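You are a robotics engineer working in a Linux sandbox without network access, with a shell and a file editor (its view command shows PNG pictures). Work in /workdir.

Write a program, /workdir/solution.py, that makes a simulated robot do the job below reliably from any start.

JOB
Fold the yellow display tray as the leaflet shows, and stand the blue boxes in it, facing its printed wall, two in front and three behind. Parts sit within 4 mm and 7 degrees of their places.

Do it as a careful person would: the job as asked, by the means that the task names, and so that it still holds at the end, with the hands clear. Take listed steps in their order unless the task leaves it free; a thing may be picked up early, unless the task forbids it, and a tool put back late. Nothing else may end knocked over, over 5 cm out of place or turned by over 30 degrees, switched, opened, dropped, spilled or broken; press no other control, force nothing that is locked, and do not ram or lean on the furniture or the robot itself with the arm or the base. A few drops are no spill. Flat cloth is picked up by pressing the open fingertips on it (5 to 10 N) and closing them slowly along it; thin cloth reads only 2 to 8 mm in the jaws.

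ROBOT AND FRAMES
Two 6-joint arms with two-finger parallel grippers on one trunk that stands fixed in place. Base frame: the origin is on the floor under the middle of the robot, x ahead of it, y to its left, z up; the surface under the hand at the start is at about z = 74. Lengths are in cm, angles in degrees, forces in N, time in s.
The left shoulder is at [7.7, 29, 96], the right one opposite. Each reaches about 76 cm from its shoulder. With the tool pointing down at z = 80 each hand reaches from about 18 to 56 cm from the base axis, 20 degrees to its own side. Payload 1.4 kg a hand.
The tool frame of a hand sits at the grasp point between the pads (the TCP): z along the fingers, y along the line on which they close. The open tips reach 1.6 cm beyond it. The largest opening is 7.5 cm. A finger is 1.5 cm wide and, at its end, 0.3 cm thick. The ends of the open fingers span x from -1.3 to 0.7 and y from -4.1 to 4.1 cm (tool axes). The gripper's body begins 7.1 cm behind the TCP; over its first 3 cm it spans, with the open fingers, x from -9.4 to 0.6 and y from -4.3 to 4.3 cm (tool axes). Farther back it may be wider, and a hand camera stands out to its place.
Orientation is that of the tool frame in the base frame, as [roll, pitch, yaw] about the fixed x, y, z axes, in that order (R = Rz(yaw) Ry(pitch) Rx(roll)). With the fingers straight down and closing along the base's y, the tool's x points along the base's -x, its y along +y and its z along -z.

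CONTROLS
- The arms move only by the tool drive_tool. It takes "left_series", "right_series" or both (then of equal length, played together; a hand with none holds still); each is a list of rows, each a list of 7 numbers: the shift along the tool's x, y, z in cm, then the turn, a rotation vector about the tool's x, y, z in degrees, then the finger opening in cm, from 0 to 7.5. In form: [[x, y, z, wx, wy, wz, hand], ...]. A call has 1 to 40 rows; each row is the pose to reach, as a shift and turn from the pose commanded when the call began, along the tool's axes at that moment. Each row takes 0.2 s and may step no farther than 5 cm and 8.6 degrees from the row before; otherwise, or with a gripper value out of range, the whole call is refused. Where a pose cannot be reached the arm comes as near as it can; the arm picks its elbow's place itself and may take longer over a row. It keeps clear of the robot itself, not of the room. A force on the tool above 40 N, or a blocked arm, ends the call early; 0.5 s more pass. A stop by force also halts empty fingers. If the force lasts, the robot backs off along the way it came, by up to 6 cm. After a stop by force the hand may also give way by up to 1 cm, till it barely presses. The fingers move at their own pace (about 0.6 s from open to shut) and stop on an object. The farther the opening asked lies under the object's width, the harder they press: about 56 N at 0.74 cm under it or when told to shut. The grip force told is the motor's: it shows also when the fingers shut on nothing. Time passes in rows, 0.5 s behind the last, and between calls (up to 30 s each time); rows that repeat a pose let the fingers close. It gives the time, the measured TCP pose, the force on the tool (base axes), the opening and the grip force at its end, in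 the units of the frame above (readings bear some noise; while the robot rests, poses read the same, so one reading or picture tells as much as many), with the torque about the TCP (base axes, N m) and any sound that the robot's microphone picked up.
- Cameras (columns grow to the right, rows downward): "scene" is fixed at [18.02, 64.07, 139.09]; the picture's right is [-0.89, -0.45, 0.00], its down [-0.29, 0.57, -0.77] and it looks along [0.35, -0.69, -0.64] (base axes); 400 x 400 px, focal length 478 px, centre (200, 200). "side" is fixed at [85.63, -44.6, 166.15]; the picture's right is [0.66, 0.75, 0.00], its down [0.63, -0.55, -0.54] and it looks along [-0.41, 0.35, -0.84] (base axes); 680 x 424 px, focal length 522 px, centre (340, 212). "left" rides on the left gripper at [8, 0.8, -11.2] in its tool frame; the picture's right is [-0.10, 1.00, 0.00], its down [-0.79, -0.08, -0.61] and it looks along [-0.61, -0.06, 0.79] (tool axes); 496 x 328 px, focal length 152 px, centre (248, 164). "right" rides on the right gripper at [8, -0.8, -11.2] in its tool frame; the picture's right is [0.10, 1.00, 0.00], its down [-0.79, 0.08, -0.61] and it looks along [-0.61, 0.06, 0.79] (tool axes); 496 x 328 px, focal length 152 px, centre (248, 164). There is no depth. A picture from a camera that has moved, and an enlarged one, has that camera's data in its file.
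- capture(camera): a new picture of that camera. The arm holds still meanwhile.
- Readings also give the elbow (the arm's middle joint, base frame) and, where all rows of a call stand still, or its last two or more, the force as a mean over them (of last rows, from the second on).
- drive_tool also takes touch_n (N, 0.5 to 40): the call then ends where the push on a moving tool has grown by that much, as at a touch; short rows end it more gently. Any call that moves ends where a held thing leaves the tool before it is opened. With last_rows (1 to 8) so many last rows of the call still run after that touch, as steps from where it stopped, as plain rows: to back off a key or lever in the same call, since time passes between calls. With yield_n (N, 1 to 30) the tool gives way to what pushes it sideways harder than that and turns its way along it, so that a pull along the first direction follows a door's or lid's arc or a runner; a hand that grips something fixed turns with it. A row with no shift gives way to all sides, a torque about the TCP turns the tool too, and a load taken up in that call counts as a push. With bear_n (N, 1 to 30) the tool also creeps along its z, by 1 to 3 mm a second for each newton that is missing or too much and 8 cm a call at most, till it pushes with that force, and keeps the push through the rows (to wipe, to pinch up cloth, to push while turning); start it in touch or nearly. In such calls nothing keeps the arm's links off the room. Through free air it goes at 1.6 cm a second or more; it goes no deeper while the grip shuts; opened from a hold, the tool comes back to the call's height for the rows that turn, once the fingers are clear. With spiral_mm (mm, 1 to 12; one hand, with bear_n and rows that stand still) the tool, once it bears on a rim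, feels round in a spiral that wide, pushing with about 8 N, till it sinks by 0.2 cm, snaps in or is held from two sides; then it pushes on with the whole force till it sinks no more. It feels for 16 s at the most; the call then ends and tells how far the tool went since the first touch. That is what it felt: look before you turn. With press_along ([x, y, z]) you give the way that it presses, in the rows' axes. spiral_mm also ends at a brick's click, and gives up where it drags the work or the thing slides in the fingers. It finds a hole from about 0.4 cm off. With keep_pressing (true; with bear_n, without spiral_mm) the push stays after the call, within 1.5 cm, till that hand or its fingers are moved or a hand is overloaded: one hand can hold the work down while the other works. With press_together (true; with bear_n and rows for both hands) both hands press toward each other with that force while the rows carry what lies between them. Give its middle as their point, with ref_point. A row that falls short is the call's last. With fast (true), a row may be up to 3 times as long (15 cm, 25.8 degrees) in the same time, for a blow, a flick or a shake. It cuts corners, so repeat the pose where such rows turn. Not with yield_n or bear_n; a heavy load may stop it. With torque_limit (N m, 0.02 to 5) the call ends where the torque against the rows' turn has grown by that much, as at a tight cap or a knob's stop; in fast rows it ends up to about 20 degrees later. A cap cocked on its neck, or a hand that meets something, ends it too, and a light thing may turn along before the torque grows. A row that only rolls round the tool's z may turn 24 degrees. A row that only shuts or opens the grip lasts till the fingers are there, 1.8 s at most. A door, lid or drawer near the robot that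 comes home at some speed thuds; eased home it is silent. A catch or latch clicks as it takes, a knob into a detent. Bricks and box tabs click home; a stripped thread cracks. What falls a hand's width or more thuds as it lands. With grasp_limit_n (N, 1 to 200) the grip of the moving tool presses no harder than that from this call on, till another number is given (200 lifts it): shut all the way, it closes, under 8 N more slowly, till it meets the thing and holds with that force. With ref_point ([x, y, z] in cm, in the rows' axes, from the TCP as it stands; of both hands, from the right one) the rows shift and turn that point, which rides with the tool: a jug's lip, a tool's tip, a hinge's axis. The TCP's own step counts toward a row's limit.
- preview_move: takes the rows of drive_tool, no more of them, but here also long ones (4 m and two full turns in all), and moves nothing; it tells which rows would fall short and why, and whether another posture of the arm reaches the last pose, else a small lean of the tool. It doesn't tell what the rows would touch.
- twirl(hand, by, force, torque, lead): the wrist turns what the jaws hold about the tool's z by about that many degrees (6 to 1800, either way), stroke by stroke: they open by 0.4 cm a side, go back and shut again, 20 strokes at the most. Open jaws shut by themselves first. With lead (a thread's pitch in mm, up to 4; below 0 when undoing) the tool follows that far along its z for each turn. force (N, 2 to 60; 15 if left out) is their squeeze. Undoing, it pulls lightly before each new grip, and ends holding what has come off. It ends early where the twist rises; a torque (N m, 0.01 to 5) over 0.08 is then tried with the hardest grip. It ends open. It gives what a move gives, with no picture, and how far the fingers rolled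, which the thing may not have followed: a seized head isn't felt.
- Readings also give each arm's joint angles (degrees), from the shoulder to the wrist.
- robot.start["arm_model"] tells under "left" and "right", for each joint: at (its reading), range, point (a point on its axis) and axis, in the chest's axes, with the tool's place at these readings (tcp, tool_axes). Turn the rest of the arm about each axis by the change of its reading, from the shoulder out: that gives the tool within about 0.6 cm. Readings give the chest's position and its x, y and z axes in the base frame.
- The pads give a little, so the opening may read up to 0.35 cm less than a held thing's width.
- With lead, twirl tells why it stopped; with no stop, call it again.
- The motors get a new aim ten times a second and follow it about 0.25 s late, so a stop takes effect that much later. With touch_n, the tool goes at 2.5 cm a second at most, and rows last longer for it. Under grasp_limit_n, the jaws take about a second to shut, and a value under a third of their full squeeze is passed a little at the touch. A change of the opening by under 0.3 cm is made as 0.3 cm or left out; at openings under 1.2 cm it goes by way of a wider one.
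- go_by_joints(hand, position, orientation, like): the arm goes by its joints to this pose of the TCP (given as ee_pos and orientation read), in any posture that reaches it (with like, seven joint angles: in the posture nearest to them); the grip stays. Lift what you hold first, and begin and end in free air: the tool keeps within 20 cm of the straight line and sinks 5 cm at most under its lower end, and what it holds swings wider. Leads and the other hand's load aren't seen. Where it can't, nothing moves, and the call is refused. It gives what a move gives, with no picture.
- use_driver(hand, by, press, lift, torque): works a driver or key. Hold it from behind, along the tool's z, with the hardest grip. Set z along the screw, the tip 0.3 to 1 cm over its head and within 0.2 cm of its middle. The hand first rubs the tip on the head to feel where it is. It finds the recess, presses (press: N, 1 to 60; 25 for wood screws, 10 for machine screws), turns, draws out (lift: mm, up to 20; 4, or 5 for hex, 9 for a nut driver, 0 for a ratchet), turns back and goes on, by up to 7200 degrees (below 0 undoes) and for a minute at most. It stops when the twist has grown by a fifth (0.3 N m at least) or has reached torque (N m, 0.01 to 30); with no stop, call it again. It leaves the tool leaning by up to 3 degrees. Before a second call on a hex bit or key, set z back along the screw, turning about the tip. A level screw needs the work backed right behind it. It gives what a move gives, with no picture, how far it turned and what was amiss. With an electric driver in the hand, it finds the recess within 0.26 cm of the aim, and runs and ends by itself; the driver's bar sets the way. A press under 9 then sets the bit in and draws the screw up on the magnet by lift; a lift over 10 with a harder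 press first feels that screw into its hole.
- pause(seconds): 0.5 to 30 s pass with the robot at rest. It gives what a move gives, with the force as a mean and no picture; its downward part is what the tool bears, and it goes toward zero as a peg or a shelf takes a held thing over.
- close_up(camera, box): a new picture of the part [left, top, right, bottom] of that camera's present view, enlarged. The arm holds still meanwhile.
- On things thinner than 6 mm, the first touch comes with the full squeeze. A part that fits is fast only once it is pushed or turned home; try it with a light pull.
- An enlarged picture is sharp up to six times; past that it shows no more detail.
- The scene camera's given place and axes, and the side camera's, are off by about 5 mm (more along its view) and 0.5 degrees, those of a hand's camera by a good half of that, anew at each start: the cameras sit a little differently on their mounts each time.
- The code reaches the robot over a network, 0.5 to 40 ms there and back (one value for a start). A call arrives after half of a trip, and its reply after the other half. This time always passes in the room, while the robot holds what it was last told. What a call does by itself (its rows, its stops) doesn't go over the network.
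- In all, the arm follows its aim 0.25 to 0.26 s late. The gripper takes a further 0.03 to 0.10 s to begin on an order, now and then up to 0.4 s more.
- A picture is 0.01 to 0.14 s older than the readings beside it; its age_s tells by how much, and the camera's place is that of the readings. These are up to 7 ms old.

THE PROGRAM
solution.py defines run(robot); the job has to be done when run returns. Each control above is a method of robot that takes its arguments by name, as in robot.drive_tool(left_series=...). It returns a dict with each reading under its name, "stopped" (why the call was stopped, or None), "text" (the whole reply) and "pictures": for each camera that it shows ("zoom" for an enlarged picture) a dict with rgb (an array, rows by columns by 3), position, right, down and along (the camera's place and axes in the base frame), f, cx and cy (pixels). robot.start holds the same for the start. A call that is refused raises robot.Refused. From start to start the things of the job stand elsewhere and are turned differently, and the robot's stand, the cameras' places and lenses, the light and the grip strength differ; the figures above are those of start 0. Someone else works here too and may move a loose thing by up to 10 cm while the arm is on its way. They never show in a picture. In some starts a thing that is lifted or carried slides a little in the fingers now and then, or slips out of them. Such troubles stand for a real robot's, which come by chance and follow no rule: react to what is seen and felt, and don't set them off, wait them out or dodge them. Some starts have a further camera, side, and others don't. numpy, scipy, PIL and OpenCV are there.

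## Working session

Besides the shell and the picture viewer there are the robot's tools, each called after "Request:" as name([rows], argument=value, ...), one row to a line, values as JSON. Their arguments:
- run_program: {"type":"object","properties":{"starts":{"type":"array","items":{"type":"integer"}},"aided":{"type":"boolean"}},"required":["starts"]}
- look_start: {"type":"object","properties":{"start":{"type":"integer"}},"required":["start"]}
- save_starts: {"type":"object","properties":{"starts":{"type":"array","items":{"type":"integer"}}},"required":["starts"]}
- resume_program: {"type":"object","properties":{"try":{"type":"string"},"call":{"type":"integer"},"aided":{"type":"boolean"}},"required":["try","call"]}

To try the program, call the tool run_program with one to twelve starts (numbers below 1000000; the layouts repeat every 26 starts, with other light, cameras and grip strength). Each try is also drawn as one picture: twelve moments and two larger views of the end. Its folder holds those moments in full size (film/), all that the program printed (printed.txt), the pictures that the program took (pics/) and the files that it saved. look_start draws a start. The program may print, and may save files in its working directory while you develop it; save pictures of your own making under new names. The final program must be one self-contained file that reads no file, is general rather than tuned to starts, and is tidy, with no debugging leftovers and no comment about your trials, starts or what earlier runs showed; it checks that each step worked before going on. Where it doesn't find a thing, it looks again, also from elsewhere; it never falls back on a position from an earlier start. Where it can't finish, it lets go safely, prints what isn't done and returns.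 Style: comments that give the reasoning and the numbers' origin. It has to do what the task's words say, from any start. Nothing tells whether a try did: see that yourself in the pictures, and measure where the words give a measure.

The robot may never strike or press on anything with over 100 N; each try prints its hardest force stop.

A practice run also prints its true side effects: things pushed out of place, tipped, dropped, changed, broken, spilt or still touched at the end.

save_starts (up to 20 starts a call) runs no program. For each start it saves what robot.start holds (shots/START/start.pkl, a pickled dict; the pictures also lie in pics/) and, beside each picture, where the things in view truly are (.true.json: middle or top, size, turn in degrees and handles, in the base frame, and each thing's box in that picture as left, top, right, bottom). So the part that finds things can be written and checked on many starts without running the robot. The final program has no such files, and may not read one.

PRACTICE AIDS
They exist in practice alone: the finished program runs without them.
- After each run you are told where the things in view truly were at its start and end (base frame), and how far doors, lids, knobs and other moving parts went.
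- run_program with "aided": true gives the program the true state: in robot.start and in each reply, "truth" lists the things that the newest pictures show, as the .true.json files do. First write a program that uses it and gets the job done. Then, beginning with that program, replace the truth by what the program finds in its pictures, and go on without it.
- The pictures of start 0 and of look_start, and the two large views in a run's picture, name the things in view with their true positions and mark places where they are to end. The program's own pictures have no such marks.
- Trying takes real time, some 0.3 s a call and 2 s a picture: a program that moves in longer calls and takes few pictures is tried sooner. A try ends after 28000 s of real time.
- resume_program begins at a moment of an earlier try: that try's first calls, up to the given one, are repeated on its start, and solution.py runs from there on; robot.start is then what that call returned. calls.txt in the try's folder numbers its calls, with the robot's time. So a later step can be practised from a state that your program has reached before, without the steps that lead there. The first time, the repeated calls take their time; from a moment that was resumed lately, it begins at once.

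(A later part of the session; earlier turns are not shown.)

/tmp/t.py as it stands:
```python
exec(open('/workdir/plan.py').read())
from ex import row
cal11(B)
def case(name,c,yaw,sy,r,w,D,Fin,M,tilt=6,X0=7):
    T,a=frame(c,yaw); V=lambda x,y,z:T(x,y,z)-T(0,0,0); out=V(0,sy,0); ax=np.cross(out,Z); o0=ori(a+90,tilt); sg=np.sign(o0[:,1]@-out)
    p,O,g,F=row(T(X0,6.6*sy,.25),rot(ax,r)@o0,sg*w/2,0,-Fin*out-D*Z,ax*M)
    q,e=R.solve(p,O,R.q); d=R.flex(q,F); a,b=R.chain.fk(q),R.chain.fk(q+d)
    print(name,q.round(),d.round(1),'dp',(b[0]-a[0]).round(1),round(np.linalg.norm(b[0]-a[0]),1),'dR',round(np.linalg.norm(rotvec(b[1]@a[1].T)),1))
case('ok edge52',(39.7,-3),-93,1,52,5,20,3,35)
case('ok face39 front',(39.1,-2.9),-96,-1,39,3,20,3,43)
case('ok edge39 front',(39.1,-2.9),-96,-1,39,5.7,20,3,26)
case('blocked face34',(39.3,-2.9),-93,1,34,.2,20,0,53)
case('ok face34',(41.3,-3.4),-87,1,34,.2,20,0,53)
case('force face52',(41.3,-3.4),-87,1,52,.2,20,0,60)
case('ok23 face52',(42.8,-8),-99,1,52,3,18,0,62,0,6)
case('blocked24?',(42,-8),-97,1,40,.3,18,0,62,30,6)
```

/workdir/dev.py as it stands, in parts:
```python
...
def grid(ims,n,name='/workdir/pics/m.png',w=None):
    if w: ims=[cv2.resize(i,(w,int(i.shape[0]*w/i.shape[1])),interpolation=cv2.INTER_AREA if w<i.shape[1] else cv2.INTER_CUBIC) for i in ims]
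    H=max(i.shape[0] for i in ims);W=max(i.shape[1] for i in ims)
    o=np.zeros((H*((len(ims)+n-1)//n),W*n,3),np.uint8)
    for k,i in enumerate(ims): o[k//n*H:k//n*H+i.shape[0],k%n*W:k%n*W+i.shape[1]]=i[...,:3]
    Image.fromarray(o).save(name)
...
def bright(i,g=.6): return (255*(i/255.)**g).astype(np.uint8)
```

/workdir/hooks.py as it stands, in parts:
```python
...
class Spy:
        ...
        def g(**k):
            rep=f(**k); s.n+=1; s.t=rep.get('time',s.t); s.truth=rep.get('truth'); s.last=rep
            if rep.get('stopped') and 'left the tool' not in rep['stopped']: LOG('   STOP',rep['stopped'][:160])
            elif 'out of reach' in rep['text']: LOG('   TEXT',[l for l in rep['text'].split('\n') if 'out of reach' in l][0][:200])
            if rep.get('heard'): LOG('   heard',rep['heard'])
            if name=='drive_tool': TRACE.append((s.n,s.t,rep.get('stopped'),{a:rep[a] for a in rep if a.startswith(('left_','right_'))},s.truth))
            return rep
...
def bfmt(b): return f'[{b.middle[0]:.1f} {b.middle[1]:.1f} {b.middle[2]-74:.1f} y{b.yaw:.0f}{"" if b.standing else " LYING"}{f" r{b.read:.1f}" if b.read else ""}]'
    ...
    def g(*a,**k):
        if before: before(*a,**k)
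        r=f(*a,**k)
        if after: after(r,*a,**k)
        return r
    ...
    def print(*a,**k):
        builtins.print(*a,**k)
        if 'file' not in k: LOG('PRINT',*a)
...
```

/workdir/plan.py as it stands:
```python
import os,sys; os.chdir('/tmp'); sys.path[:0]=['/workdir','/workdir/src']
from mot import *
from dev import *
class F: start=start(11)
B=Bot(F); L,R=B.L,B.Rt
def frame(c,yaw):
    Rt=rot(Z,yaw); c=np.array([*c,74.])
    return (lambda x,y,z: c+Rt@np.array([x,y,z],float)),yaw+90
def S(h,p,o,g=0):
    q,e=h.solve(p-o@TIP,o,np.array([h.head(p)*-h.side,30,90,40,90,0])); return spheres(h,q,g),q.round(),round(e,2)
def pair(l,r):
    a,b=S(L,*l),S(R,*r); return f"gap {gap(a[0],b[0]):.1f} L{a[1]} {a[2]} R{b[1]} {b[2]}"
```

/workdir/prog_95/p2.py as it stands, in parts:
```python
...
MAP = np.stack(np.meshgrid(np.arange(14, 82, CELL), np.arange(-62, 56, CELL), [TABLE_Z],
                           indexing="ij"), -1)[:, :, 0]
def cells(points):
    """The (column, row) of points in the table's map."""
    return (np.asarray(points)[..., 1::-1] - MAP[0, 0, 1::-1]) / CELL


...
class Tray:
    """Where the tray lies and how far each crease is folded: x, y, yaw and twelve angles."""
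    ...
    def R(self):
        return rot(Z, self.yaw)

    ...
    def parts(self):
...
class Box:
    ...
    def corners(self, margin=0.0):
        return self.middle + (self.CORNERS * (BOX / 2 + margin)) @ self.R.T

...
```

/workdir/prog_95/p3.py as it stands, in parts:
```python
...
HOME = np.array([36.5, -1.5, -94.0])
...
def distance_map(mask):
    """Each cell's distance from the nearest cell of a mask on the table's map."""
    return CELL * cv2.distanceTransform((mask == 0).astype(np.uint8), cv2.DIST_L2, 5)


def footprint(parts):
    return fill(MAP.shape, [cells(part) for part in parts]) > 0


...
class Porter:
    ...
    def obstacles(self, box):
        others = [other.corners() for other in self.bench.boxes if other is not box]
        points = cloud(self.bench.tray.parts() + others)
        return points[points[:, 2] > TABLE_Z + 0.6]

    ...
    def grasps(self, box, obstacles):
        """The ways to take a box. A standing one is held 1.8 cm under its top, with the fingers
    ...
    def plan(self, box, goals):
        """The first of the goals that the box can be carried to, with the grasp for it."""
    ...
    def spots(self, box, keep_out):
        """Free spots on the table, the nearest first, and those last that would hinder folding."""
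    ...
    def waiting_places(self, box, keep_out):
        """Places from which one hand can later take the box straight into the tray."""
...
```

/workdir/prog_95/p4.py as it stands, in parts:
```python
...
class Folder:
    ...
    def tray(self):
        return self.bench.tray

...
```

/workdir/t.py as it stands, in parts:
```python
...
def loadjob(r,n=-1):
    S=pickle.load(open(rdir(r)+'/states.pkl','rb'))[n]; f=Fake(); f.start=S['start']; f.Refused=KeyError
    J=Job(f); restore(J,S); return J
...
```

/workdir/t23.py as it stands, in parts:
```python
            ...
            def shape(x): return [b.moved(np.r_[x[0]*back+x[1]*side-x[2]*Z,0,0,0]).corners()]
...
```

```bash
cd /workdir && cat t.py && cat mock.py && cat prog/p1.py
```

```text
import pickle,time,sys
from dev import grid,truth,bright
for f in sorted(__import__('glob').glob('/workdir/prog/p[0-9].py')): exec(compile(open(f).read(),f,'exec'))
np.set_printoptions(precision=2,suppress=True,linewidth=190)
class Fake: pass
def load(s,run=62):
    st,L=pickle.load(open(f'/workdir/runs/{run:03d}_start{s}/log.pkl','rb')); r=Fake(); r.start=st; B=Body(r); V=[]
    for cam,rep,arms in L:
        for a in B.arms.values():
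            q=arms[a.name][0]; a.sense=np.clip(a.sense+(q-a.q)*2,-1,1); a.reading=Pose(*arms[a.name][1]); a.width=a.reading.gap; a.rounding=a.reading.p-a.chain.forward(q)[0]; a.q=q-a.PLAY*a.sense
        V.append(View(rep['pictures'][cam],B,{'left':B.arms[-1],'right':B.arms[1]}.get(cam)))
    return B,V
PAL=np.array([[0,0,0],[200,200,200],[40,140,60],[240,200,0],[0,60,255]],np.uint8)
def draw(v,parts,im=None,S=1,col=(255,0,0)):
    if im is None: im=cv2.resize(bright(v.rgb,.8),None,fx=S,fy=S,interpolation=cv2.INTER_CUBIC)
    for p in parts:
        if v.depth(p).min()>1: cv2.polylines(im,[cv2.convexHull(np.round(((v.pixels(p)+.5)*S-.5)*16).astype(np.int32))],True,col,1,cv2.LINE_AA,4)
    return im
def loadcal(s):
    B,V=load(s); E,st=pickle.load(open(f'runs/062_start{s}/cal.pkl','rb'))
    for a,e in zip(B.arms.values(),E): a.errors=e
    H=[v for v in V if v.arm]
    for v in H: v.place_camera()
    return B,H,Tray(st)
import glob
def rdir(r): return glob.glob(f'/workdir/runs/{r}*')[0]
def loadrun(r):
    VV,F,TR=pickle.load(open(rdir(r)+'/views.pkl','rb')); V=[]
    for d in VV:
        v=View.__new__(View); vars(v).update(d); v.tray=None; v.id=len(V); v.rgb=cv2.imdecode(d['rgb'],1).astype(np.float32); v.kind=cv2.imdecode(d['kind'],0)
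        if v.hand: v.hand=Pose(*v.hand)
        V.append(v)
    return V,F,TR
_h=open('/workdir/hooks.py').read(); exec(_h[_h.index('def true_tray'):_h.index('def hook')])
def loadjob(r,n=-1):
    S=pickle.load(open(rdir(r)+'/states.pkl','rb'))[n]; f=Fake(); f.start=S['start']; f.Refused=KeyError
    J=Job(f); restore(J,S); return J
def trace(r,a,b,sides=(1,-1),box=False,cut='('):
    """fingertips in the true tray's frame (gauge taken from the first follow)"""
    V,F,TR=loadrun(r); J=loadjob(r); est=Tray((F[0]['state'] if F else J.bench.tray.state)[:3]); tru=Tray(true_tray(TR[0][4])[:3])
    for n,t,stop,rep,T in TR:
        if a<=n<=b:
            st=true_tray(T); s=f'{n} {t:.0f} '+('' if box else fmt(st)[fmt(st).index(cut):])
            for sx in sides:
                arm=J.bench.arms[sx]; arm.sense*=0; arm.read(rep); p=tru.point(est.local(arm.now.p)); l=Tray(st[:3]).local(p)
                s+=f' | {l.round(2 if box else 1)} w{arm.width:.2f} F{np.round(rep[arm.name+"_wrist_force"]).astype(int)}'
                if box: x=min(true_boxes(T),key=lambda x:np.linalg.norm(x[0]-l)); s+=f' z-axis {(arm.now.R[:,2]@Tray(st[:3]).R)} box {x[0]} {x[1]} {x[2]}'
            print(s,(stop or '')[:40])
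def show(r,ids,n=3,true=False):
    V,F,TR=loadrun(r); ims=[]
    for i in ids:
        f=[f for f in F if i in f['views']]
        ims.append(draw(V[i],Tray(f[-1]['after']).parts() if f else []))
    grid(ims,n)
def crop(v,parts,im,S,W=500,H=400):
    c=(v.pixels(np.vstack(parts)).clip(0,[495,327])); c=((c.min(0)+c.max(0))/2*S).astype(int); x=np.clip(c[0]-W//2,0,im.shape[1]-W); y=np.clip(c[1]-H//2,0,im.shape[0]-H); return im[y:y+H,x:x+W]
def showtrue(r,ids,S=2,kind=True):
    from t7 import full_truth
    V,F,TR=loadrun(r); FT=full_truth(V,TR); g=np.r_[(F[0]['state']-FT[0])[:3],np.zeros(12)]; A=[];B=[]
    for i in ids:
        P=Tray(FT[i]+g).parts(); v=V[i]
        A.append(crop(v,P,draw(v,[] if kind else P,S=S),S)); B.append(crop(v,P,draw(v,P,cv2.resize(PAL[v.kind],None,fx=S,fy=S,interpolation=0),S),S))
    grid(A+B*kind,len(ids) if kind else 3)
fine_boxes=true_boxes
def edges(v,parts,box,S=3,colour=YELLOW,reach=4):
    l,t_,r,b=box; im=cv2.resize(bright(v.rgb,.8),None,fx=S,fy=S,interpolation=cv2.INTER_CUBIC)
    a,b_,tt,px,n=v.outline(parts,colour); m=v.edge_offsets(px,n,colour,np.full(len(px),reach))
    for p,nn,mm in zip(px,n,m):
        cv2.circle(im,tuple(np.round((p+.5)*S-.5).astype(int)),1,(255,0,0),-1)
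        if not np.isnan(mm): cv2.circle(im,tuple(np.round((p+nn*mm+.5)*S-.5).astype(int)),1,(0,255,255),-1)
    return im[t_*S:b*S,l*S:r*S]
def true_box(v,tray,near=None):
    """true boxes in the program's gauge (tray = estimate of the tray in this view)"""
    B=[Box(tray.point(p),rot(Z,tray.yaw+yaw)) for p,yaw,tilt in true_boxes(v.truth)]
    return B if near is None else min(B,key=lambda b:np.linalg.norm(b.middle-near))
def tray_at(F,n): return Tray([f for f in F if f['n']<=n][-1]['after'])
def kinds(v,box,S):
    l,t_,r,b=box; return cv2.resize(PAL[v.kind[t_:b,l:r]],None,fx=S,fy=S,interpolation=0)
"""kinematic dry run of the whole job: python3 mock.py 0 1 2 [-v]"""
import t,sys,time
from t import *
from dev import start
VERB='-v' in sys.argv
def fixed(p,body):
    v=View.__new__(View); v.rgb=p['rgb'].astype(np.float32); v.f=p['f']; v.centre=np.array([p['cx'],p['cy']])-.5; v.origin=np.array(p['position'],float); v.axes=np.stack([p['right'],p['down'],p['along']],1); v.tray=None
    v.kind=v.sort_pixels(np.vstack([a.balls(a.q,a.width) for a in body.arms.values()])); return v
def dry(s,S=None):
    r=Fake(); r.start=start(s); r.Refused=KeyError; J=Job(r); b=J.bench; log=[]; worst={'stand':(99,),'room':(99,)}; cur=['']; rows_n=[0]
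    def send(self,arms,rows,grip):
        rows_n[0]+=len(rows)+2.5
        for row in rows:
            for a,p in zip(arms,row):
                worst['stand']=min(worst['stand'],(round(a.leeway(p),1),cur[0])); 
                if p.p[2]<83: worst['room']=min(worst['room'],(round(a.chain.inverse(p.p,p.R)[1],1),cur[0]))
        for a,p in zip(arms,rows[-1]): a.q=a.aim_q; a.sent=p; a.rounding=0.; a.width=max(p.gap,{12:6.2,15:6.2 if 'wall' in cur[0] else .25}.get(grip,.25 if a.width==.25 else .9*(p.gap==.3)))
    Body.send=send; Body.settle=lambda *a,**k:None; Arm.recheck=lambda s:None; Body.look=lambda s,a:None; Tray.follow=lambda *a:True; Bench.see_tray=Tray.has_moved=lambda *a,**k:False; t.find_boxes=lambda *a:[]
    def measure(self,box,v):
        box.looks+=1
        if min(-a.aim.R[2,2] for a in b.arms.values())>cos(35): box.read=1
        return True
    Porter.measure=measure; Porter.as_held=staticmethod(lambda g,v:g); Porter.check_hold=staticmethod(lambda g:None); Bench.count_boxes=lambda *a:None
    def survey(self):
        V=[fixed(p,b.body) for n,p in r.start['pictures'].items()]
        T=truth(s); tr=[x for x in T if x['name']=='yellow display tray'][0]; self.tray=Tray([*tr['centre'][:2],tr['yaw']])
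        self.boxes=[Box.resting(x['centre'],x['yaw']) for x in T if x['name'].startswith('cis')]
        for x in self.boxes: x.read=1.*(x.middle[0]<62)
        o=(sum(v.kind_at(v.pixels(MAP))==GREEN for v in V)>=1)|footprint(self.tray.parts())
        o=cv2.morphologyEx(o.astype(np.uint8),cv2.MORPH_OPEN,np.ones((3,3),np.uint8))
        self.open=cv2.morphologyEx(o,cv2.MORPH_CLOSE,np.ones((25,25),np.uint8))>0
        for arm in self.arms.values(): arm.wall = np.percentile(MAP[0, (o>0).argmax(1), 1][o.any(1)], 50)
        log.append(f'W{arm.wall:.0f}')
        self.park(*self.arms.values())
        if S: S(J)
    Bench.survey=survey
    def wrap_(name,effect):
        f=ORIG.setdefault(name,getattr(Folder,name))
        def g(self,*a):
            cur[0]=name+str(a); x=f(self,*a); effect(b.tray.state,*a); return x
        setattr(Folder,name,g)
    def sl(st): st[:3]=HOME+DRIFT; log.append('SLIDE')
    def fl(st,sx): st[Tray.ENDS[sx][2]]=25
    def wl(st,sy):
        i=Tray.WALLS[sy]; st[i]={0:12,12:33,33:70,70:89}[round(st[i])]
        if st[i]==89: st[[Tray.EARS[sx,sy] for sx in SIDES]]=-35
    def er(st,sx,sy): st[Tray.EARS[sx,sy]]=84
    def ce(st,sx):
        if st[Tray.ENDS[sx][0]]<80: st[Tray.ENDS[sx]]=90,75,105; b.body.heard+='click click'
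        else: log.append('END')
    for n,e in dict(slide_home=sl,bend_flap=fl,raise_wall=wl,turn_ear=er,close_end=ce).items(): wrap_(n,e)
    car=ORIG.setdefault('car',Porter.carry)
    def carry(self,box,goals):
        cur[0]='carry'; a=box.middle.copy(); x=car(self,box,goals)
        if x:
            arm=min(b.arms.values(),key=lambda m:np.linalg.norm(m.aim.p-box.middle))
            log.append(f'{arm.name[0]}{np.degrees(np.arccos(min(1,-arm.aim.R[2,2]))):.0f}({a[0]:.0f},{a[1]:.0f})>'+('T' if box in b.packed else f'({box.middle[0]:.0f},{box.middle[1]:.0f})')+('' if box.standing else 'L')+f'^{LIFT[0]:.0f}')
        return x
    rt=ORIG.setdefault('rt',Porter.route)
    def route(self,g,box,goal,ob,*a):
        w=rt(self,g,box,goal,ob,*a); LIFT[0]=w and max(g.holding(p).corners()[:,2].min()-74 for p in w); return w
    Porter.route=route
    Porter.carry=carry; t.print=lambda *a:log.append('!'+cur[0]+' '+str(a[0]).split(': ')[-1][:40])
    t0=time.time()
    try: J.run()
    except Trouble as e: log.append('FAIL '+str(e))
    out=[x for i,x in enumerate(log) if x not in log[max(0,i-1):i]]
    print(s,f'{time.time()-t0:.0f}s {rows_n[0]*.2:.0f}s',*[f'{k} {v[0]} {v[1]}' for k,v in worst.items() if v[0]<1.5],'|',*out,flush=True)
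ORIG={}; LIFT=[0]; DRIFT=np.zeros(3)
if __name__=='__main__':
    for s in sys.argv[1:]:
        if s[0]!='-': dry(int(s))
"""Fold the yellow display tray as the leaflet shows and stand the five blue boxes in it.

The arms first calibrate themselves on the flat blank, whose outline is known. They set the
boxes aside, slide the blank to where both wrists can roll over it, and follow the leaflet:
long walls, ears, end walls, inner walls till the tabs click, three boxes behind, two in front.
Each step begins with a fresh look, is checked by sight, touch or sound, and is done again
where it fell short.

Units are cm, degrees and N. In the tray's own frame X runs along its length to the robot's
right, Y away from the robot and Z up from the table; sx and sy (+1 or -1) name its sides.
"""
import contextlib
import copy
import itertools
import re
from collections import namedtuple

import cv2
import numpy as np
from scipy.optimize import least_squares
from scipy.spatial.distance import cdist
from scipy.spatial.transform import Rotation

X, Y, Z = np.eye(3)
SIDES = (1, -1)
TABLE_Z = 74.0
# From the poses that the robot refuses: x and z of the front edge of the beam that bears the arms,
# and the radius of a shoulder.
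STAND, SHOULDER = (15.7, 86.0), 6.5

# The blank, measured in rectified pictures.
CARD = 0.25                      # thickness
WALL_Y, WALL = 6.9, 5.37         # a long wall's crease, and its height
EAR_X = 11.0                     # an ear's crease
END_X = (11.3, 16.65, 17.35)     # the creases of an end: outer wall, its top, inner wall
END_TIP = 22.5                   # the inner wall's free edge
RIM = WALL + CARD                # the closed tray's height

BOX = np.array([5.4, 3.6, 8.2])
BOX_WEIGHT, BOX_GRIP = 1.1, 10.0  # this grip holds the weight many times over and spares the carton
# The leaflet's view from above, in its order: the row at the back, then the one in front.
PLACES = [(6.65, 3.05), (0, 3.05), (-6.65, 3.05), (3.33, -3.05), (-3.33, -3.05)]


class Trouble(Exception):
    """A step did not go as planned."""


# ---------------------------------------------------------------- geometry

def rot(axis, angle):
    x, y, z = np.asarray(axis, float) / np.linalg.norm(axis)
    k, t = np.array([[0, -z, y], [z, 0, -x], [-y, x, 0]]), np.radians(angle)
    return np.eye(3) + np.sin(t) * k + (1 - np.cos(t)) * k @ k


def from_rotvec(vector):
    return Rotation.from_rotvec(vector, degrees=True).as_matrix()


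def rotvec(R):
    return Rotation.from_matrix(R).as_rotvec(degrees=True)


def sin(angle):
    return np.sin(np.radians(angle))


def cos(angle):
    return np.cos(np.radians(angle))


def wrap(angle, period=360.0):
    return (angle + period / 2) % period - period / 2


def turn_between(axis, a, b):
    """The turn about a unit axis that takes a toward b."""
    return np.degrees(np.arctan2(np.linalg.det([axis, a, b]), a @ b - (a @ axis) * (b @ axis)))


def facing(heading, tilt=0.0, roll=0.0):
    """Tool axes with the fingers down and the jaws across the heading. The camera looks along
    the heading; tilt swings the tips that way, and roll swings them to its left."""
    return rot(Z, heading) @ rot(X, roll) @ rot(Y, -tilt) @ np.diag([-1.0, 1.0, -1.0])


# ---------------------------------------------------------------- the arms

TIP = np.array([0.1, 0.0, 1.6])  # the point between the fingers' ends, from the TCP


class Pose(namedtuple("Pose", "p R gap load", defaults=(0.0, np.zeros(6)))):
    """Where the fingertips are to be, the opening, and the force and moment (N cm) that they
    are to exert there."""

    def raised(self, by):
        return self._replace(p=self.p + by * Z)

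    def toward(self, other, t):
        return Pose(self.p + t * (other.p - self.p),
                    from_rotvec(t * rotvec(other.R @ self.R.T)) @ self.R,
                    other.gap, self.load + t * (other.load - self.load))


class Chain:
    """An arm's kinematics up to the fingertips, from robot.start["arm_model"]."""

    JOINTS = [0, 1, 3, 4, 5, 6]  # the model's third joint is fixed

    def __init__(self, model, chest):
        self.q0 = np.array(model["at"])[self.JOINTS]
        self.limits = np.array(model["range"])[self.JOINTS]
        self.limits[2, 0] = 26  # the elbow is straight at 14 degrees; this keeps 3 mm of slack
        self.points = np.array(model["point"])[self.JOINTS] + chest
        self.axes = np.array(model["axis"])[self.JOINTS]
        self.axes /= np.linalg.norm(self.axes, axis=1)[:, None]
        self.R = Rotation.from_matrix(np.array(model["tool_axes"]).T).as_matrix()
        self.tip = np.array(model["tcp"]) + chest + self.R @ TIP

    def forward(self, q):
        """The tips' place, the tool's axes, and a point on and the direction of each joint."""
        R, t, points, axes = np.eye(3), np.zeros(3), [], []
        turns = from_rotvec(self.axes * (q - self.q0)[:, None])
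        for point, axis, turn in zip(self.points, self.axes, turns):
            points.append(R @ point + t)
            axes.append(R @ axis)
            t = t + R @ (point - turn @ point)
            R = R @ turn
        return R @ self.tip + t, R @ self.R, np.array(points), np.array(axes)

    def estimate(self, p, R):
        """Joint angles in closed form: joints two to four are parallel, the last two cross."""
        a, c, n = self.axes, self.points, self.axes[1]
        D = R @ self.R.T
        wrist0 = c[5] + a[5] * (a[5] @ (c[4] - c[5]))
        wrist = p + D @ (wrist0 - self.tip) - c[0]
        d0 = turn_between(a[0], wrist0 - c[0], wrist)
        D, wrist = rot(a[0], -d0) @ D, c[0] + rot(a[0], -d0) @ wrist
        now = turn_between(a[4], n, a[5])
        d4 = np.sign(now) * np.degrees(np.arccos(np.clip(n @ D @ a[5], -1, 1))) - now
        pitch = turn_between(n, rot(a[4], d4) @ a[5], D @ a[5])
        d5 = turn_between(a[5], a[4], rot(a[4], -d4) @ rot(n, -pitch) @ D @ a[4])
< truncated lines 294-308 >
...rd(q)
            miss = np.r_[p - p1, 20 * np.radians(rotvec(R @ R1.T))]  # 20 cm: the hand's length
            if not 0.01 < np.linalg.norm(miss) < 2:
                break
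            J = np.vstack([np.cross(axes, p1 - points).T, 20 * axes.T])
            q = q + np.degrees(np.linalg.solve(J.T @ J + np.eye(6), J.T @ miss))
        room = min((q - self.limits[:, 0]).min(), (self.limits[:, 1] - q).min())
        return q, room if np.linalg.norm(miss) < 0.1 else -1.0


def hand_balls(pose):
    """Balls (x, y, z, radius) that cover the fingers, the gripper and its camera."""
    finger = [(0.1, 1.1, 0.5), (-0.2, 0, 0.7), (-0.5, -1.5, 1), (-0.6, -3.3, 1.2),
              (-2.2, -3.6, 1), (-0.9, -5.5, 1.5), (-3.5, -5.7, 1.5), (-6, -6.6, 1.2)]
    balls = [(x, s * (pose.gap + r) / 2, z, r) for s in SIDES for x, z, r in finger]
    balls += [(x, y, -8.6, 1.9) for x in (-7.9, -5.5, -3.2, -0.9) for y in (-2.9, 0, 2.9)]
    balls += [(-4.3, 0, z, 3.2) for z in (-12, -14.5, -17)] + [(-8.3, 0, -11.3, 2.2)]
    balls += [(x, 0, -12.3, 1) for x in (0, 2, 4, 6)] + [(8.3, 0, -11.7, 2)]
    balls = np.array(balls)
    return np.c_[(balls[:, :3] - TIP) @ pose.R.T + pose.p, balls[:, 3]]


def clearance(a, b):
    """The least distance between two sets of balls."""
    apart = np.linalg.norm(a[:, None, :3] - b[None, :, :3], axis=2)
    return (apart - a[:, None, 3] - b[None, :, 3]).min()


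class Arm:
    """One arm: what it reads, how that differs from the truth, and what it was last told."""

    # Measured on the arms, joint by joint: how far friction leaves the reading behind the
    # command, and play the link behind the reading (degrees); the sag under the hand's weight
    # that the reading misses (degrees a cm of lever); and the stiffness (N cm a radian).
    FRICTION = np.array([0.2, 0.7, 0.6, 0.5, 0.35, 0.35])
    PLAY = np.array([0.165, 0.03, 0, 0.035, 0.083, 0])
    SAG = np.array([0, 0.022, 0, 0.056, 0.085, 0])
    STIFFNESS = np.array([8000.0, 8000, 8000, 1000, 1000, 1000])
    MIDDLE = np.array([45.0, 0.0, TABLE_Z])  # the stand's lean is reckoned about this point

    def __init__(self, name, start):
        self.name = name
        self.sx = 1 if name == "right" else -1
        self.chain = Chain(start["arm_model"][name], np.array(start["chest position"]))
        # Joint offsets (6), the stand's shift and lean (3 + 3), the camera's on its mount (3 + 3).
        self.errors = np.zeros(18)
        self.sense = np.zeros(6)  # the way that each joint last moved
        self.trim = np.zeros(6)   # what Body.settle added to the command, till the next travel
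        self.rests = 5            # how many rests the belief in the robot's own command is worth
        self.wall = -np.inf       # y of the room's wall at the table's right end, once it is seen
        self.grip = None          # the limit on the jaws' force that was last given
        self.read(start)
        self.restart(self.reading._replace(gap=float(np.clip(self.width, 0, 7.5))))

    def read(self, reply):
        R = Rotation.from_euler("xyz", reply[self.name + "_orientation"], degrees=True).as_matrix()
        self.width = reply[self.name + "_grip_width"]
        self.reading = Pose(np.array(reply[self.name + "_ee_pos"]) + R @ TIP, R, self.width)
        q = np.array(reply[self.name + "_joint angles"])[Chain.JOINTS]
        self.rounding = self.reading.p - self.chain.forward(q)[0]
        self.q = q - self.PLAY * self.sense

    def restart(self, sent):
        """Go on from where the arm is, after a call that ended at this commanded pose."""
        self.sent, self.aim, self.aim_q = sent, self.now._replace(gap=sent.gap), self.q
        self.trim *= 0

    def recheck(self):
        """Rows count from the robot's own command, which is known only roughly after a stop.
        The mean of the misses at rest in free air tells by how much it is off."""
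        self.rests = min(self.rests + 1, 10)
        p, R = self.chain.forward(self.aim_q + self.PLAY * self.sense)[:2]
        shown = Pose(self.sent.p + self.reading.p - p, self.reading.R @ R.T @ self.sent.R, self.sent.gap)
        self.sent = self.sent.toward(shown, 1 / self.rests)

    def sag(self, q):
        p, R, points, axes = self.chain.forward(q)
        weight_at = p + R @ [-3.5, 0, -15]
        return self.SAG * (np.cross(Z, weight_at - points) * axes).sum(1)

    def pose_at(self, q, rounding=0.0):
        """Where the fingertips truly are at these joint readings."""
        q = q + self.errors[:6]
        p, R = self.chain.forward(q + self.sag(q))[:2]
        lean = from_rotvec(self.errors[9:12])
        return Pose(self.MIDDLE + lean @ (p - self.MIDDLE) + self.errors[6:9] + rounding, lean @ R)

    @property
    def now(self):
        return self.pose_at(self.q, self.rounding)._replace(gap=self.width)

    @property
    def holds_box(self):
        return self.grip == BOX_GRIP and self.width > self.sent.gap + 3

    @property
    def blocked(self):
        """Whether the hand stays farther over or beside its aim than friction leaves it, which is
        up to 1.3 degrees at the shoulder."""
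        off = self.now.p - self.aim.p
        slack = sin(1.3) * max(40, np.linalg.norm((self.aim.p - self.chain.points[0])[:2]))
        return off[2] > slack or np.linalg.norm(off[:2]) > slack + 0.2

    def solve(self, pose):
        """The joint readings for a true pose, and their room as Chain.inverse gives it."""
        back = from_rotvec(self.errors[9:12]).T
        p = self.MIDDLE + back @ (pose.p - self.errors[6:9] - self.MIDDLE)
        q, room = self.chain.inverse(p, back @ pose.R)
        q = q - self.sag(q) - self.errors[:6]
        limits = self.chain.limits
        return q, min(room, (q - limits[:, 0]).min(), (limits[:, 1] - q).min())

    def reaches(self, *poses, room=4.0):
        return all(self.solve(pose)[1] >= room and self.leeway(pose) > 2.0 for pose in poses)

    def leeway(self, pose):
        """The hand's distance from the robot's beam, from its own shoulder and from the wall."""
        balls = hand_balls(pose)
        return (np.min([np.linalg.norm(np.maximum(balls[:, ::2] - STAND, 0), axis=1),
                        np.linalg.norm(balls[:, :2] - self.chain.points[0, :2], axis=1) - SHOULDER,
                        balls[:, 1] - self.wall], 0) - balls[:, 3]).min()

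    def command(self, q, pose):
        """What to tell the soft joints so that they get to q and exert the pose's load."""
        self.sense = np.clip(self.sense + (q - self.aim_q) / 0.1, -1, 1)
        self.aim, self.aim_q = pose, q
        p, _, points, axes = self.chain.forward(q + self.errors[:6])
        torques = np.cross(axes, p - points) @ pose.load[:3] + axes @ pose.load[3:]
        lead = (self.FRICTION + self.PLAY) * self.sense + np.degrees(torques / self.STIFFNESS)
        sent = Pose(*self.chain.forward(q + lead + self.trim)[:2], pose.gap)
        if pose.load.any():  # the command lies beyond the hand, and is refused too near the beam
            return sent._replace(p=sent.p + max(0, 1.2 - self.leeway(sent)) * X)
        return sent

    def balls(self, q, gap):
        """Balls that cover the hand, the wrist, the forearm and the upper arm."""
        _, _, c, axes = self.chain.forward(q + self.errors[:6])
        c = c + self.errors[6:9]
        links = [[*(c[4] + 1.5 * np.sign(axes[4] @ (c[4] - c[3])) * axes[4]), 3.7],
                 [*(c[3] + c[4]) / 2, 3.5]]
        links += [[*(c[3] + t * (c[2] - c[3])), 4.2] for t in np.linspace(0, 1, 8)]
        links += [[*(c[1] + t * (c[2] - c[1])), 4.8] for t in np.linspace(0, 1, 7)]
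        return np.vstack([hand_balls(self.pose_at(q)._replace(gap=gap)), links])


class Body:
    """Both arms, moved in true coordinates."""

    def __init__(self, robot):
        self.robot = robot
        self.arms = {1: Arm("right", robot.start), -1: Arm("left", robot.start)}
        self.heard = ""

    def take(self, reply):
        for arm in self.arms.values():
            if arm.name + "_ee_pos" in reply:
                arm.read(reply)
        self.heard += str(reply.get("heard") or "")
        return reply

    def move(self, paths, step=1.0, turn=5.0, grip=None):
        """Lead each arm of paths through its poses, by at most step cm, turn degrees and
        2 N a row. Nothing moves unless all of it is in reach and the arms stay apart."""
        arms = list(paths)
        rows = [[arm.aim for arm in arms]]
        for goals in zip(*paths.values()):
            pairs = list(zip(rows[-1], goals))
            count = max(max(np.linalg.norm(b.p - a.p) / step,
                            np.linalg.norm(rotvec(b.R @ a.R.T)) / turn,
                            np.linalg.norm((b.load - a.load) / [2, 2, 2, 30, 30, 30]))
                        for a, b in pairs)
            count = max(1, int(np.ceil(count - 1e-6)))
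            rows += [[a.toward(b, k / count) for a, b in pairs] for k in range(1, count + 1)]
        balls = {arm: arm.balls(arm.aim_q, arm.aim.gap) for arm in self.arms.values()}
        plan, least = [], min(0.3, clearance(*balls.values()) - 0.3)
        for row in rows[1:]:
            solved = [arm.solve(pose) for arm, pose in zip(arms, row)]
            if min(room for _, room in solved) < 0:
                raise Trouble("a pose is out of reach")
            plan.append([(arm, q, pose) for arm, (q, _), pose in zip(arms, solved, row)])
            balls.update({arm: arm.balls(q, pose.gap) for arm, q, pose in plan[-1]})
            if clearance(*balls.values()) < least:
                raise Trouble("the arms would meet")
        self.send(arms, [[arm.command(q, pose) for arm, q, pose in row] for row in plan], grip)

    def send(self, arms, rows, grip):
        """Play commanded poses, cut to drive_tool's limits of 5 cm, 8.6 degrees and 40 rows."""
        while rows:
            fine = [[arm.sent for arm in arms]]
            for row in rows:
                pairs = list(zip(fine[-1], row))
                count = 1 + int(max(max(np.linalg.norm(b.p - a.p) / 4.6,
                                        np.linalg.norm(rotvec(b.R @ a.R.T)) / 8.4)
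                                    for a, b in pairs))
                fine += [[a.toward(b, k / count) for a, b in pairs] for k in range(1, count + 1)]
            rows = fine[1:]
            # A call's turn stays below half a circle, where a rotation vector would flip.
            batch = list(itertools.takewhile(
                lambda row: all(np.linalg.norm(rotvec(arm.sent.R.T @ pose.R)) < 150
                                for arm, pose in zip(arms, row)), rows[:40]))
            call = {} if grip is None else {"grasp_limit_n": grip}
            with_box = any(arm.holds_box for arm in arms)
            idle = {arm: arm.reading for arm in self.arms.values() if arm not in arms}
            for arm, poses in zip(arms, zip(*batch)):
                p0, R0 = arm.sent[:2]
                call[arm.name + "_series"] = [
                    [float(v) for v in (*(R0.T @ (p - R @ TIP - p0) + TIP), *rotvec(R0.T @ R), gap)]
                    for p, R, gap, _ in poses]
                arm.sent, arm.grip = poses[-1], grip or arm.grip
            reply = self.take(self.robot.drive_tool(**call))
            why, short = reply.get("stopped"), re.search(r"out of reach.*?row (\d+)", reply["text"])
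            if not (why or short):
                rows = rows[len(batch):]
                continue
            if not why:  # back off a little, or the robot would refuse the next move too
                *done, last = batch[:int(short[1])]
                for arm, pose in zip(arms, last):
                    arm.sent, arm.rests = pose, 0
                self.send(arms, done[:-5:-1], None)
                for arm in arms:
                    arm.restart(arm.sent)
                raise Trouble("the robot fell short of a pose")
            # A stop makes both hands' poses at that moment their commanded ones.
            held = [arm.sent for arm in idle]
            arms = arms + list(idle)
            for arm in arms:
                arm.sent, arm.rests = idle.get(arm, arm.reading)._replace(gap=arm.sent.gap), 1
            # Two stops do no harm: card that slides in the jaws, and, once, the resting hand's
            # pinning force with the joints' friction on top. Go on from that row, pinning again.
            pinning = any(arm.aim.load.any() and f"{arm.name} hand): the force" in why for arm in idle)
            if with_box or not (pinning or "left the tool" in why):
                for arm in arms:
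                    arm.restart(arm.sent)
                raise Trouble(why)
            rows = [row + held for row in rows[int(re.search(r"row (\d+)", why)[1]) - 1:]]

    def settle(self, arm, within, lever=np.zeros(3)):
        """Friction leaves the hand some millimetres off its aim, and from rest the joints move
        only in jumps. But the same approach ends the same way. So back off upward and come again,
        trimmed by the miss, till the tips, or a point at this lever from them, are within so many cm."""
        aim = arm.aim
        run_up = arm.solve(aim.raised(1.2))[0] - arm.aim_q
        run_up = np.where(np.abs(run_up) > 0.4, run_up, np.copysign(0.4, -arm.sense))
        start = arm.pose_at(arm.aim_q + run_up)._replace(gap=aim.gap, load=aim.load)
        for gain in (0.8, 0.9, 0.7, 0.5, 0.5):
            now = arm.now
            if not within < np.abs(aim.p - now.p + (aim.R - now.R) @ lever).max() < 1.2:
                return
            arm.trim += gain * (arm.aim_q - arm.solve(now)[0])
            self.move({arm: [start, start, aim, aim]})

    def travel(self, goals, step=4.0):
        """Take empty hands through the air by the joints, so that no wrist winds past its stop,
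        and never below the straight way's height. The last rows let the arm come to rest."""
        ends = {arm: arm.solve(goal) for arm, goal in goals.items()}
        if min(room for _, room in ends.values()) < 0:
            raise Trouble("a pose is out of reach")
        count = 1 + int(max(max(np.abs(q - arm.aim_q).max() / 7,
                                np.linalg.norm(goals[arm].p - arm.aim.p) / (0.85 * step))
                            for arm, (q, _) in ends.items()))
        paths = {arm: [] for arm in goals}
        for arm, goal in goals.items():
            for t in np.arange(1, count) / count:
                pose = arm.pose_at(arm.aim_q + t * (ends[arm][0] - arm.aim_q))._replace(gap=goal.gap)
                level = pose.raised(max(0, arm.aim.toward(goal, t).p[2] - pose.p[2]))
                paths[arm].append(level if arm.reaches(level, room=0) else pose)
            paths[arm] += [goal] * 3
            arm.trim *= 0
        self.move(paths, step, 8.0, grip=40)
        for arm in goals:
            arm.recheck()

    def look(self, arm):
        picture = self.take(self.robot.capture(camera=arm.name))["pictures"][arm.name]
        return View(picture, self, arm)
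```

```bash
cd /workdir && export OMP_NUM_THREADS=1 OPENBLAS_NUM_THREADS=1 && cat > u1.py <<'E'
from t import *
J=loadjob('096_start114',38); b=J.bench; P=J.porter
box=b.boxes[3]
start=b.tray.state
stages=[Tray(np.r_[start[:3]+t*(HOME-start[:3]),start[3:]]) for t in np.linspace(0,1,9)]
ko=distance_map(footprint([p for s in stages for p in s.parts()]))<1.5
print([bool((footprint([x.corners()])&ko).any()) for x in b.boxes])
ob=P.obstacles(box); G=P.grasps(box,ob); print(len(G),[(g.arm.name,g.width,round(np.degrees(np.arccos(-g.R[2,2])))) for g in G])
S=P.spots(box,ko); print(len(S),S[:5])
W=list(P.waiting_places(box,ko)); print(len(W),[bfmt(w) for w in W[:8]])
print(P.plan(box,W))
im=np.zeros(MAP.shape[:2]+(3,),np.uint8); im[b.open]=(60,120,60); im[ko]=(200,180,0); im[footprint([x.corners() for x in b.boxes])]=(0,0,255)
for s in S: c=cells(s[None])[0]; cv2.circle(im,tuple(np.round(c).astype(int)),0,(255,255,255),-1)
for w in W: c=cells(w.middle[None])[0]; cv2.circle(im,tuple(np.round(c).astype(int)),0,(255,0,0),-1)
print(MAP[0,0],MAP[-1,-1],MAP.shape)
cv2.imwrite('pics/u1.png',cv2.resize(im[::-1,::-1,::-1],None,fx=4,fy=4,interpolation=0))
E
python3 u1.py
```

```text
[False, True, False, True, False]
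5 [('left', np.float64(3.6), 15), ('left', np.float64(3.6), 30), ('left', np.float64(5.4), 30), ('left', np.float64(5.4), 42), ('left', np.float64(5.4), 52)]
212 [[ 63.5  22.   74. ]
 [ 65.   22.   74. ]
 [ 66.5  22.   74. ]
 [ 53.  -33.5  74. ]
 [ 54.5 -32.   74. ]]
625 ['[53.0 -33.5 4.1 y176]', '[53.0 -33.5 4.1 y-154]', '[53.0 -33.5 4.1 y146]', '[53.0 -33.5 4.1 y-124]', '[53.0 -33.5 4.1 y116]', '[54.5 -32.0 4.1 y178]', '[54.5 -32.0 4.1 y-152]', '[54.5 -32.0 4.1 y148]']
None
[ 14. -62.  74.] [81.5 55.5 74. ] (136, 236, 3)
```

View /workdir/pics/u1.png

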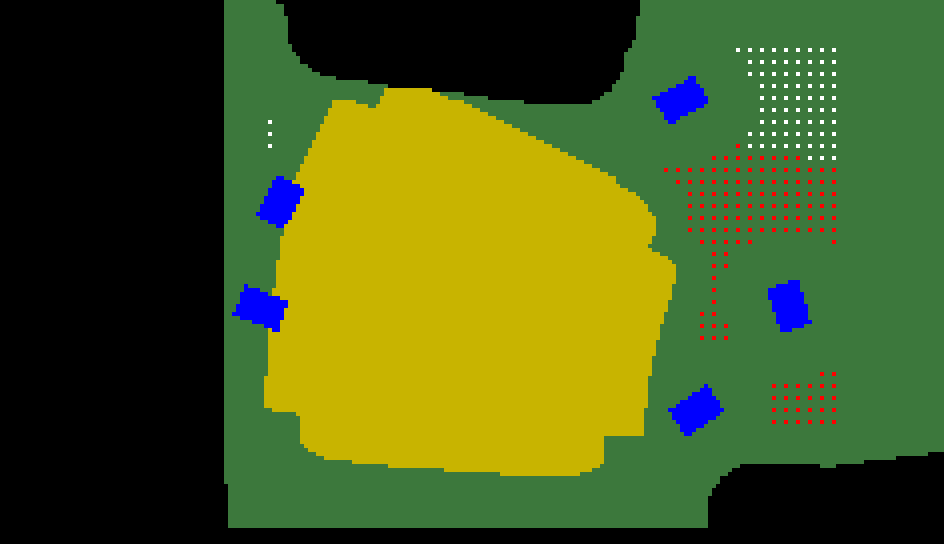

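```bash
cd /workdir
ls runs/095_start115/pics | grep png | tr '\n' ' '; echo; grep capture runs/095_start115/calls.txt | awk '{printf "%s:%s ",$1,$2}'; echo; sed -n 1,30p dev.py
```

```text
000_left.png 000_right.png 000_scene.png 000_side.png 003_right.png 006_right.png 008_right.png 011_right.png 013_right.png 016_right.png 018_right.png 020_right.png 023_right.png 026_left.png 029_left.png 031_left.png 034_left.png 036_left.png 039_left.png 041_left.png 043_left.png 046_left.png 049_left.png 057_left.png 063_left.png 067_right.png 076_right.png 082_right.png 091_right.png 094_right.png 102_right.png 105_right.png 109_left.png 116_left.png 121_left.png 125_right.png 132_right.png 137_right.png 148_right.png 150_right.png 161_left.png 163_left.png 177_right.png 179_right.png 190_right.png 192_right.png 202_right.png 204_right.png 218_right.png 221_right.png 237_right.png 239_right.png 249_right.png 252_right.png 262_right.png 264_right.png 274_right.png 276_right.png 289_right.png 292_right.png 306_left.png 308_left.png 317_left.png 319_left.png 333_right.png 335_right.png 344_right.png 346_right.png 376_right.png 378_right.png 397_right.png 399_right.png 418_right.png 420_right.png 439_right.png 441_right.png 461_right.png 463_right.png 
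3:3.9 5:5.6 7:10.2 9:12.3 11:15.5 13:17.6 15:19.8 17:22.3 19:24.7 22:28.9 24:30.7 26:35.2 28:37.4 30:40.5 32:42.7 34:44.8 36:47.4 38:49.7 40:60.0 46:73.3 51:78.8 54:84.0 61:98.8 66:104.2 73:123.9 75:126.5 82:142.8 84:145.3 87:154.8 93:164.8 98:170.3 101:176.9 107:186.9 112:192.4 121:213.9 123:216.4 132:238.3 134:240.8 146:268.8 148:271.3 157:291.7 159:294.2 168:317.6 170:320.1 183:339.5 185:342.1 200:375.4 202:377.9 211:399.1 213:401.6 222:423.2 224:425.7 233:447.9 235:450.4 248:470.1 250:472.6 263:509.9 265:512.5 273:535.7 275:538.3 288:576.1 290:578.7 298:601.9 300:604.4 328:663.8 330:666.3 348:706.0 350:708.6 368:749.6 370:752.1 388:791.9 390:794.4 409:835.8 411:838.3 
import numpy as np,cv2,pickle,json,glob
from PIL import Image
def proj(p,P):
    d=np.asarray(P,float)-p['position']
    z=d@p['along']
    return np.stack([p['cx']+p['f']*(d@p['right'])/z,p['cy']+p['f']*(d@p['down'])/z],-1)
def ortho(p,c,yaw,w,h,S,z):
    u,v=np.meshgrid((np.arange(int(w*S))+.5)/S-w/2,h/2-(np.arange(int(h*S))+.5)/S)
    a=np.radians(yaw)
    P=np.stack([c[0]+u*np.cos(a)-v*np.sin(a),c[1]+u*np.sin(a)+v*np.cos(a),u*0+z],-1)
    q=(proj(p,P)-.5).astype(np.float32)
    return cv2.remap(p['rgb'],q[...,0],q[...,1],cv2.INTER_CUBIC)
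def start(s): return pickle.load(open(f'/workdir/shots/{s}/start.pkl','rb'))
def truth(s):
    T={}
    for f in glob.glob(f'/workdir/shots/{s}/pics/*.true.json'):
        for t in json.load(open(f))['things']: T[(t['name'],tuple(t['centre']))]=t
    return list(T.values())
def grid(ims,n,name='/workdir/pics/m.png',w=None):
    if w: ims=[cv2.resize(i,(w,int(i.shape[0]*w/i.shape[1])),interpolation=cv2.INTER_AREA if w<i.shape[1] else cv2.INTER_CUBIC) for i in ims]
    H=max(i.shape[0] for i in ims);W=max(i.shape[1] for i in ims)
    o=np.zeros((H*((len(ims)+n-1)//n),W*n,3),np.uint8)
    for k,i in enumerate(ims): o[k//n*H:k//n*H+i.shape[0],k%n*W:k%n*W+i.shape[1]]=i[...,:3]
    Image.fromarray(o).save(name)
import os
def lastrun(k=-1): return '/workdir/runs/'+sorted(os.listdir('/workdir/runs'),key=lambda n:int(n.split('_')[0]))[k]
def run(n): return glob.glob(f'/workdir/runs/{n:03d}_*')[0]
def log(n=None): return pickle.load(open((lastrun() if n is None else run(n))+'/log.pkl','rb'))
def bright(i,g=.6): return (255*(i/255.)**g).astype(np.uint8)
```

```bash
cd /workdir && python3 - <<'E'
from dev import *
ims=[bright(np.array(Image.open(f'runs/095_start115/pics/{n}_right.png')),.8) for n in (344,346,376,378,397,399)]
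grid(ims,2)
E
sed -n 300,331p runs/095_start115/calls.txt | awk '{printf "%s:%s ",$1,$2}'
```

```text
300:604.4 301:607.6 302:609.5 303:611.0 304:612.5 305:615.0 306:619.6 307:621.1 308:629.0 309:630.1 310:631.0 311:631.8 312:633.1 313:635.2 314:638.1 315:639.6 316:640.3 317:641.8 318:644.0 319:645.6 320:647.0 321:648.5 322:649.9 323:652.9 324:655.4 325:658.1 326:661.4 327:663.8 328:663.8 329:666.3 330:666.3 331:672.4 
```

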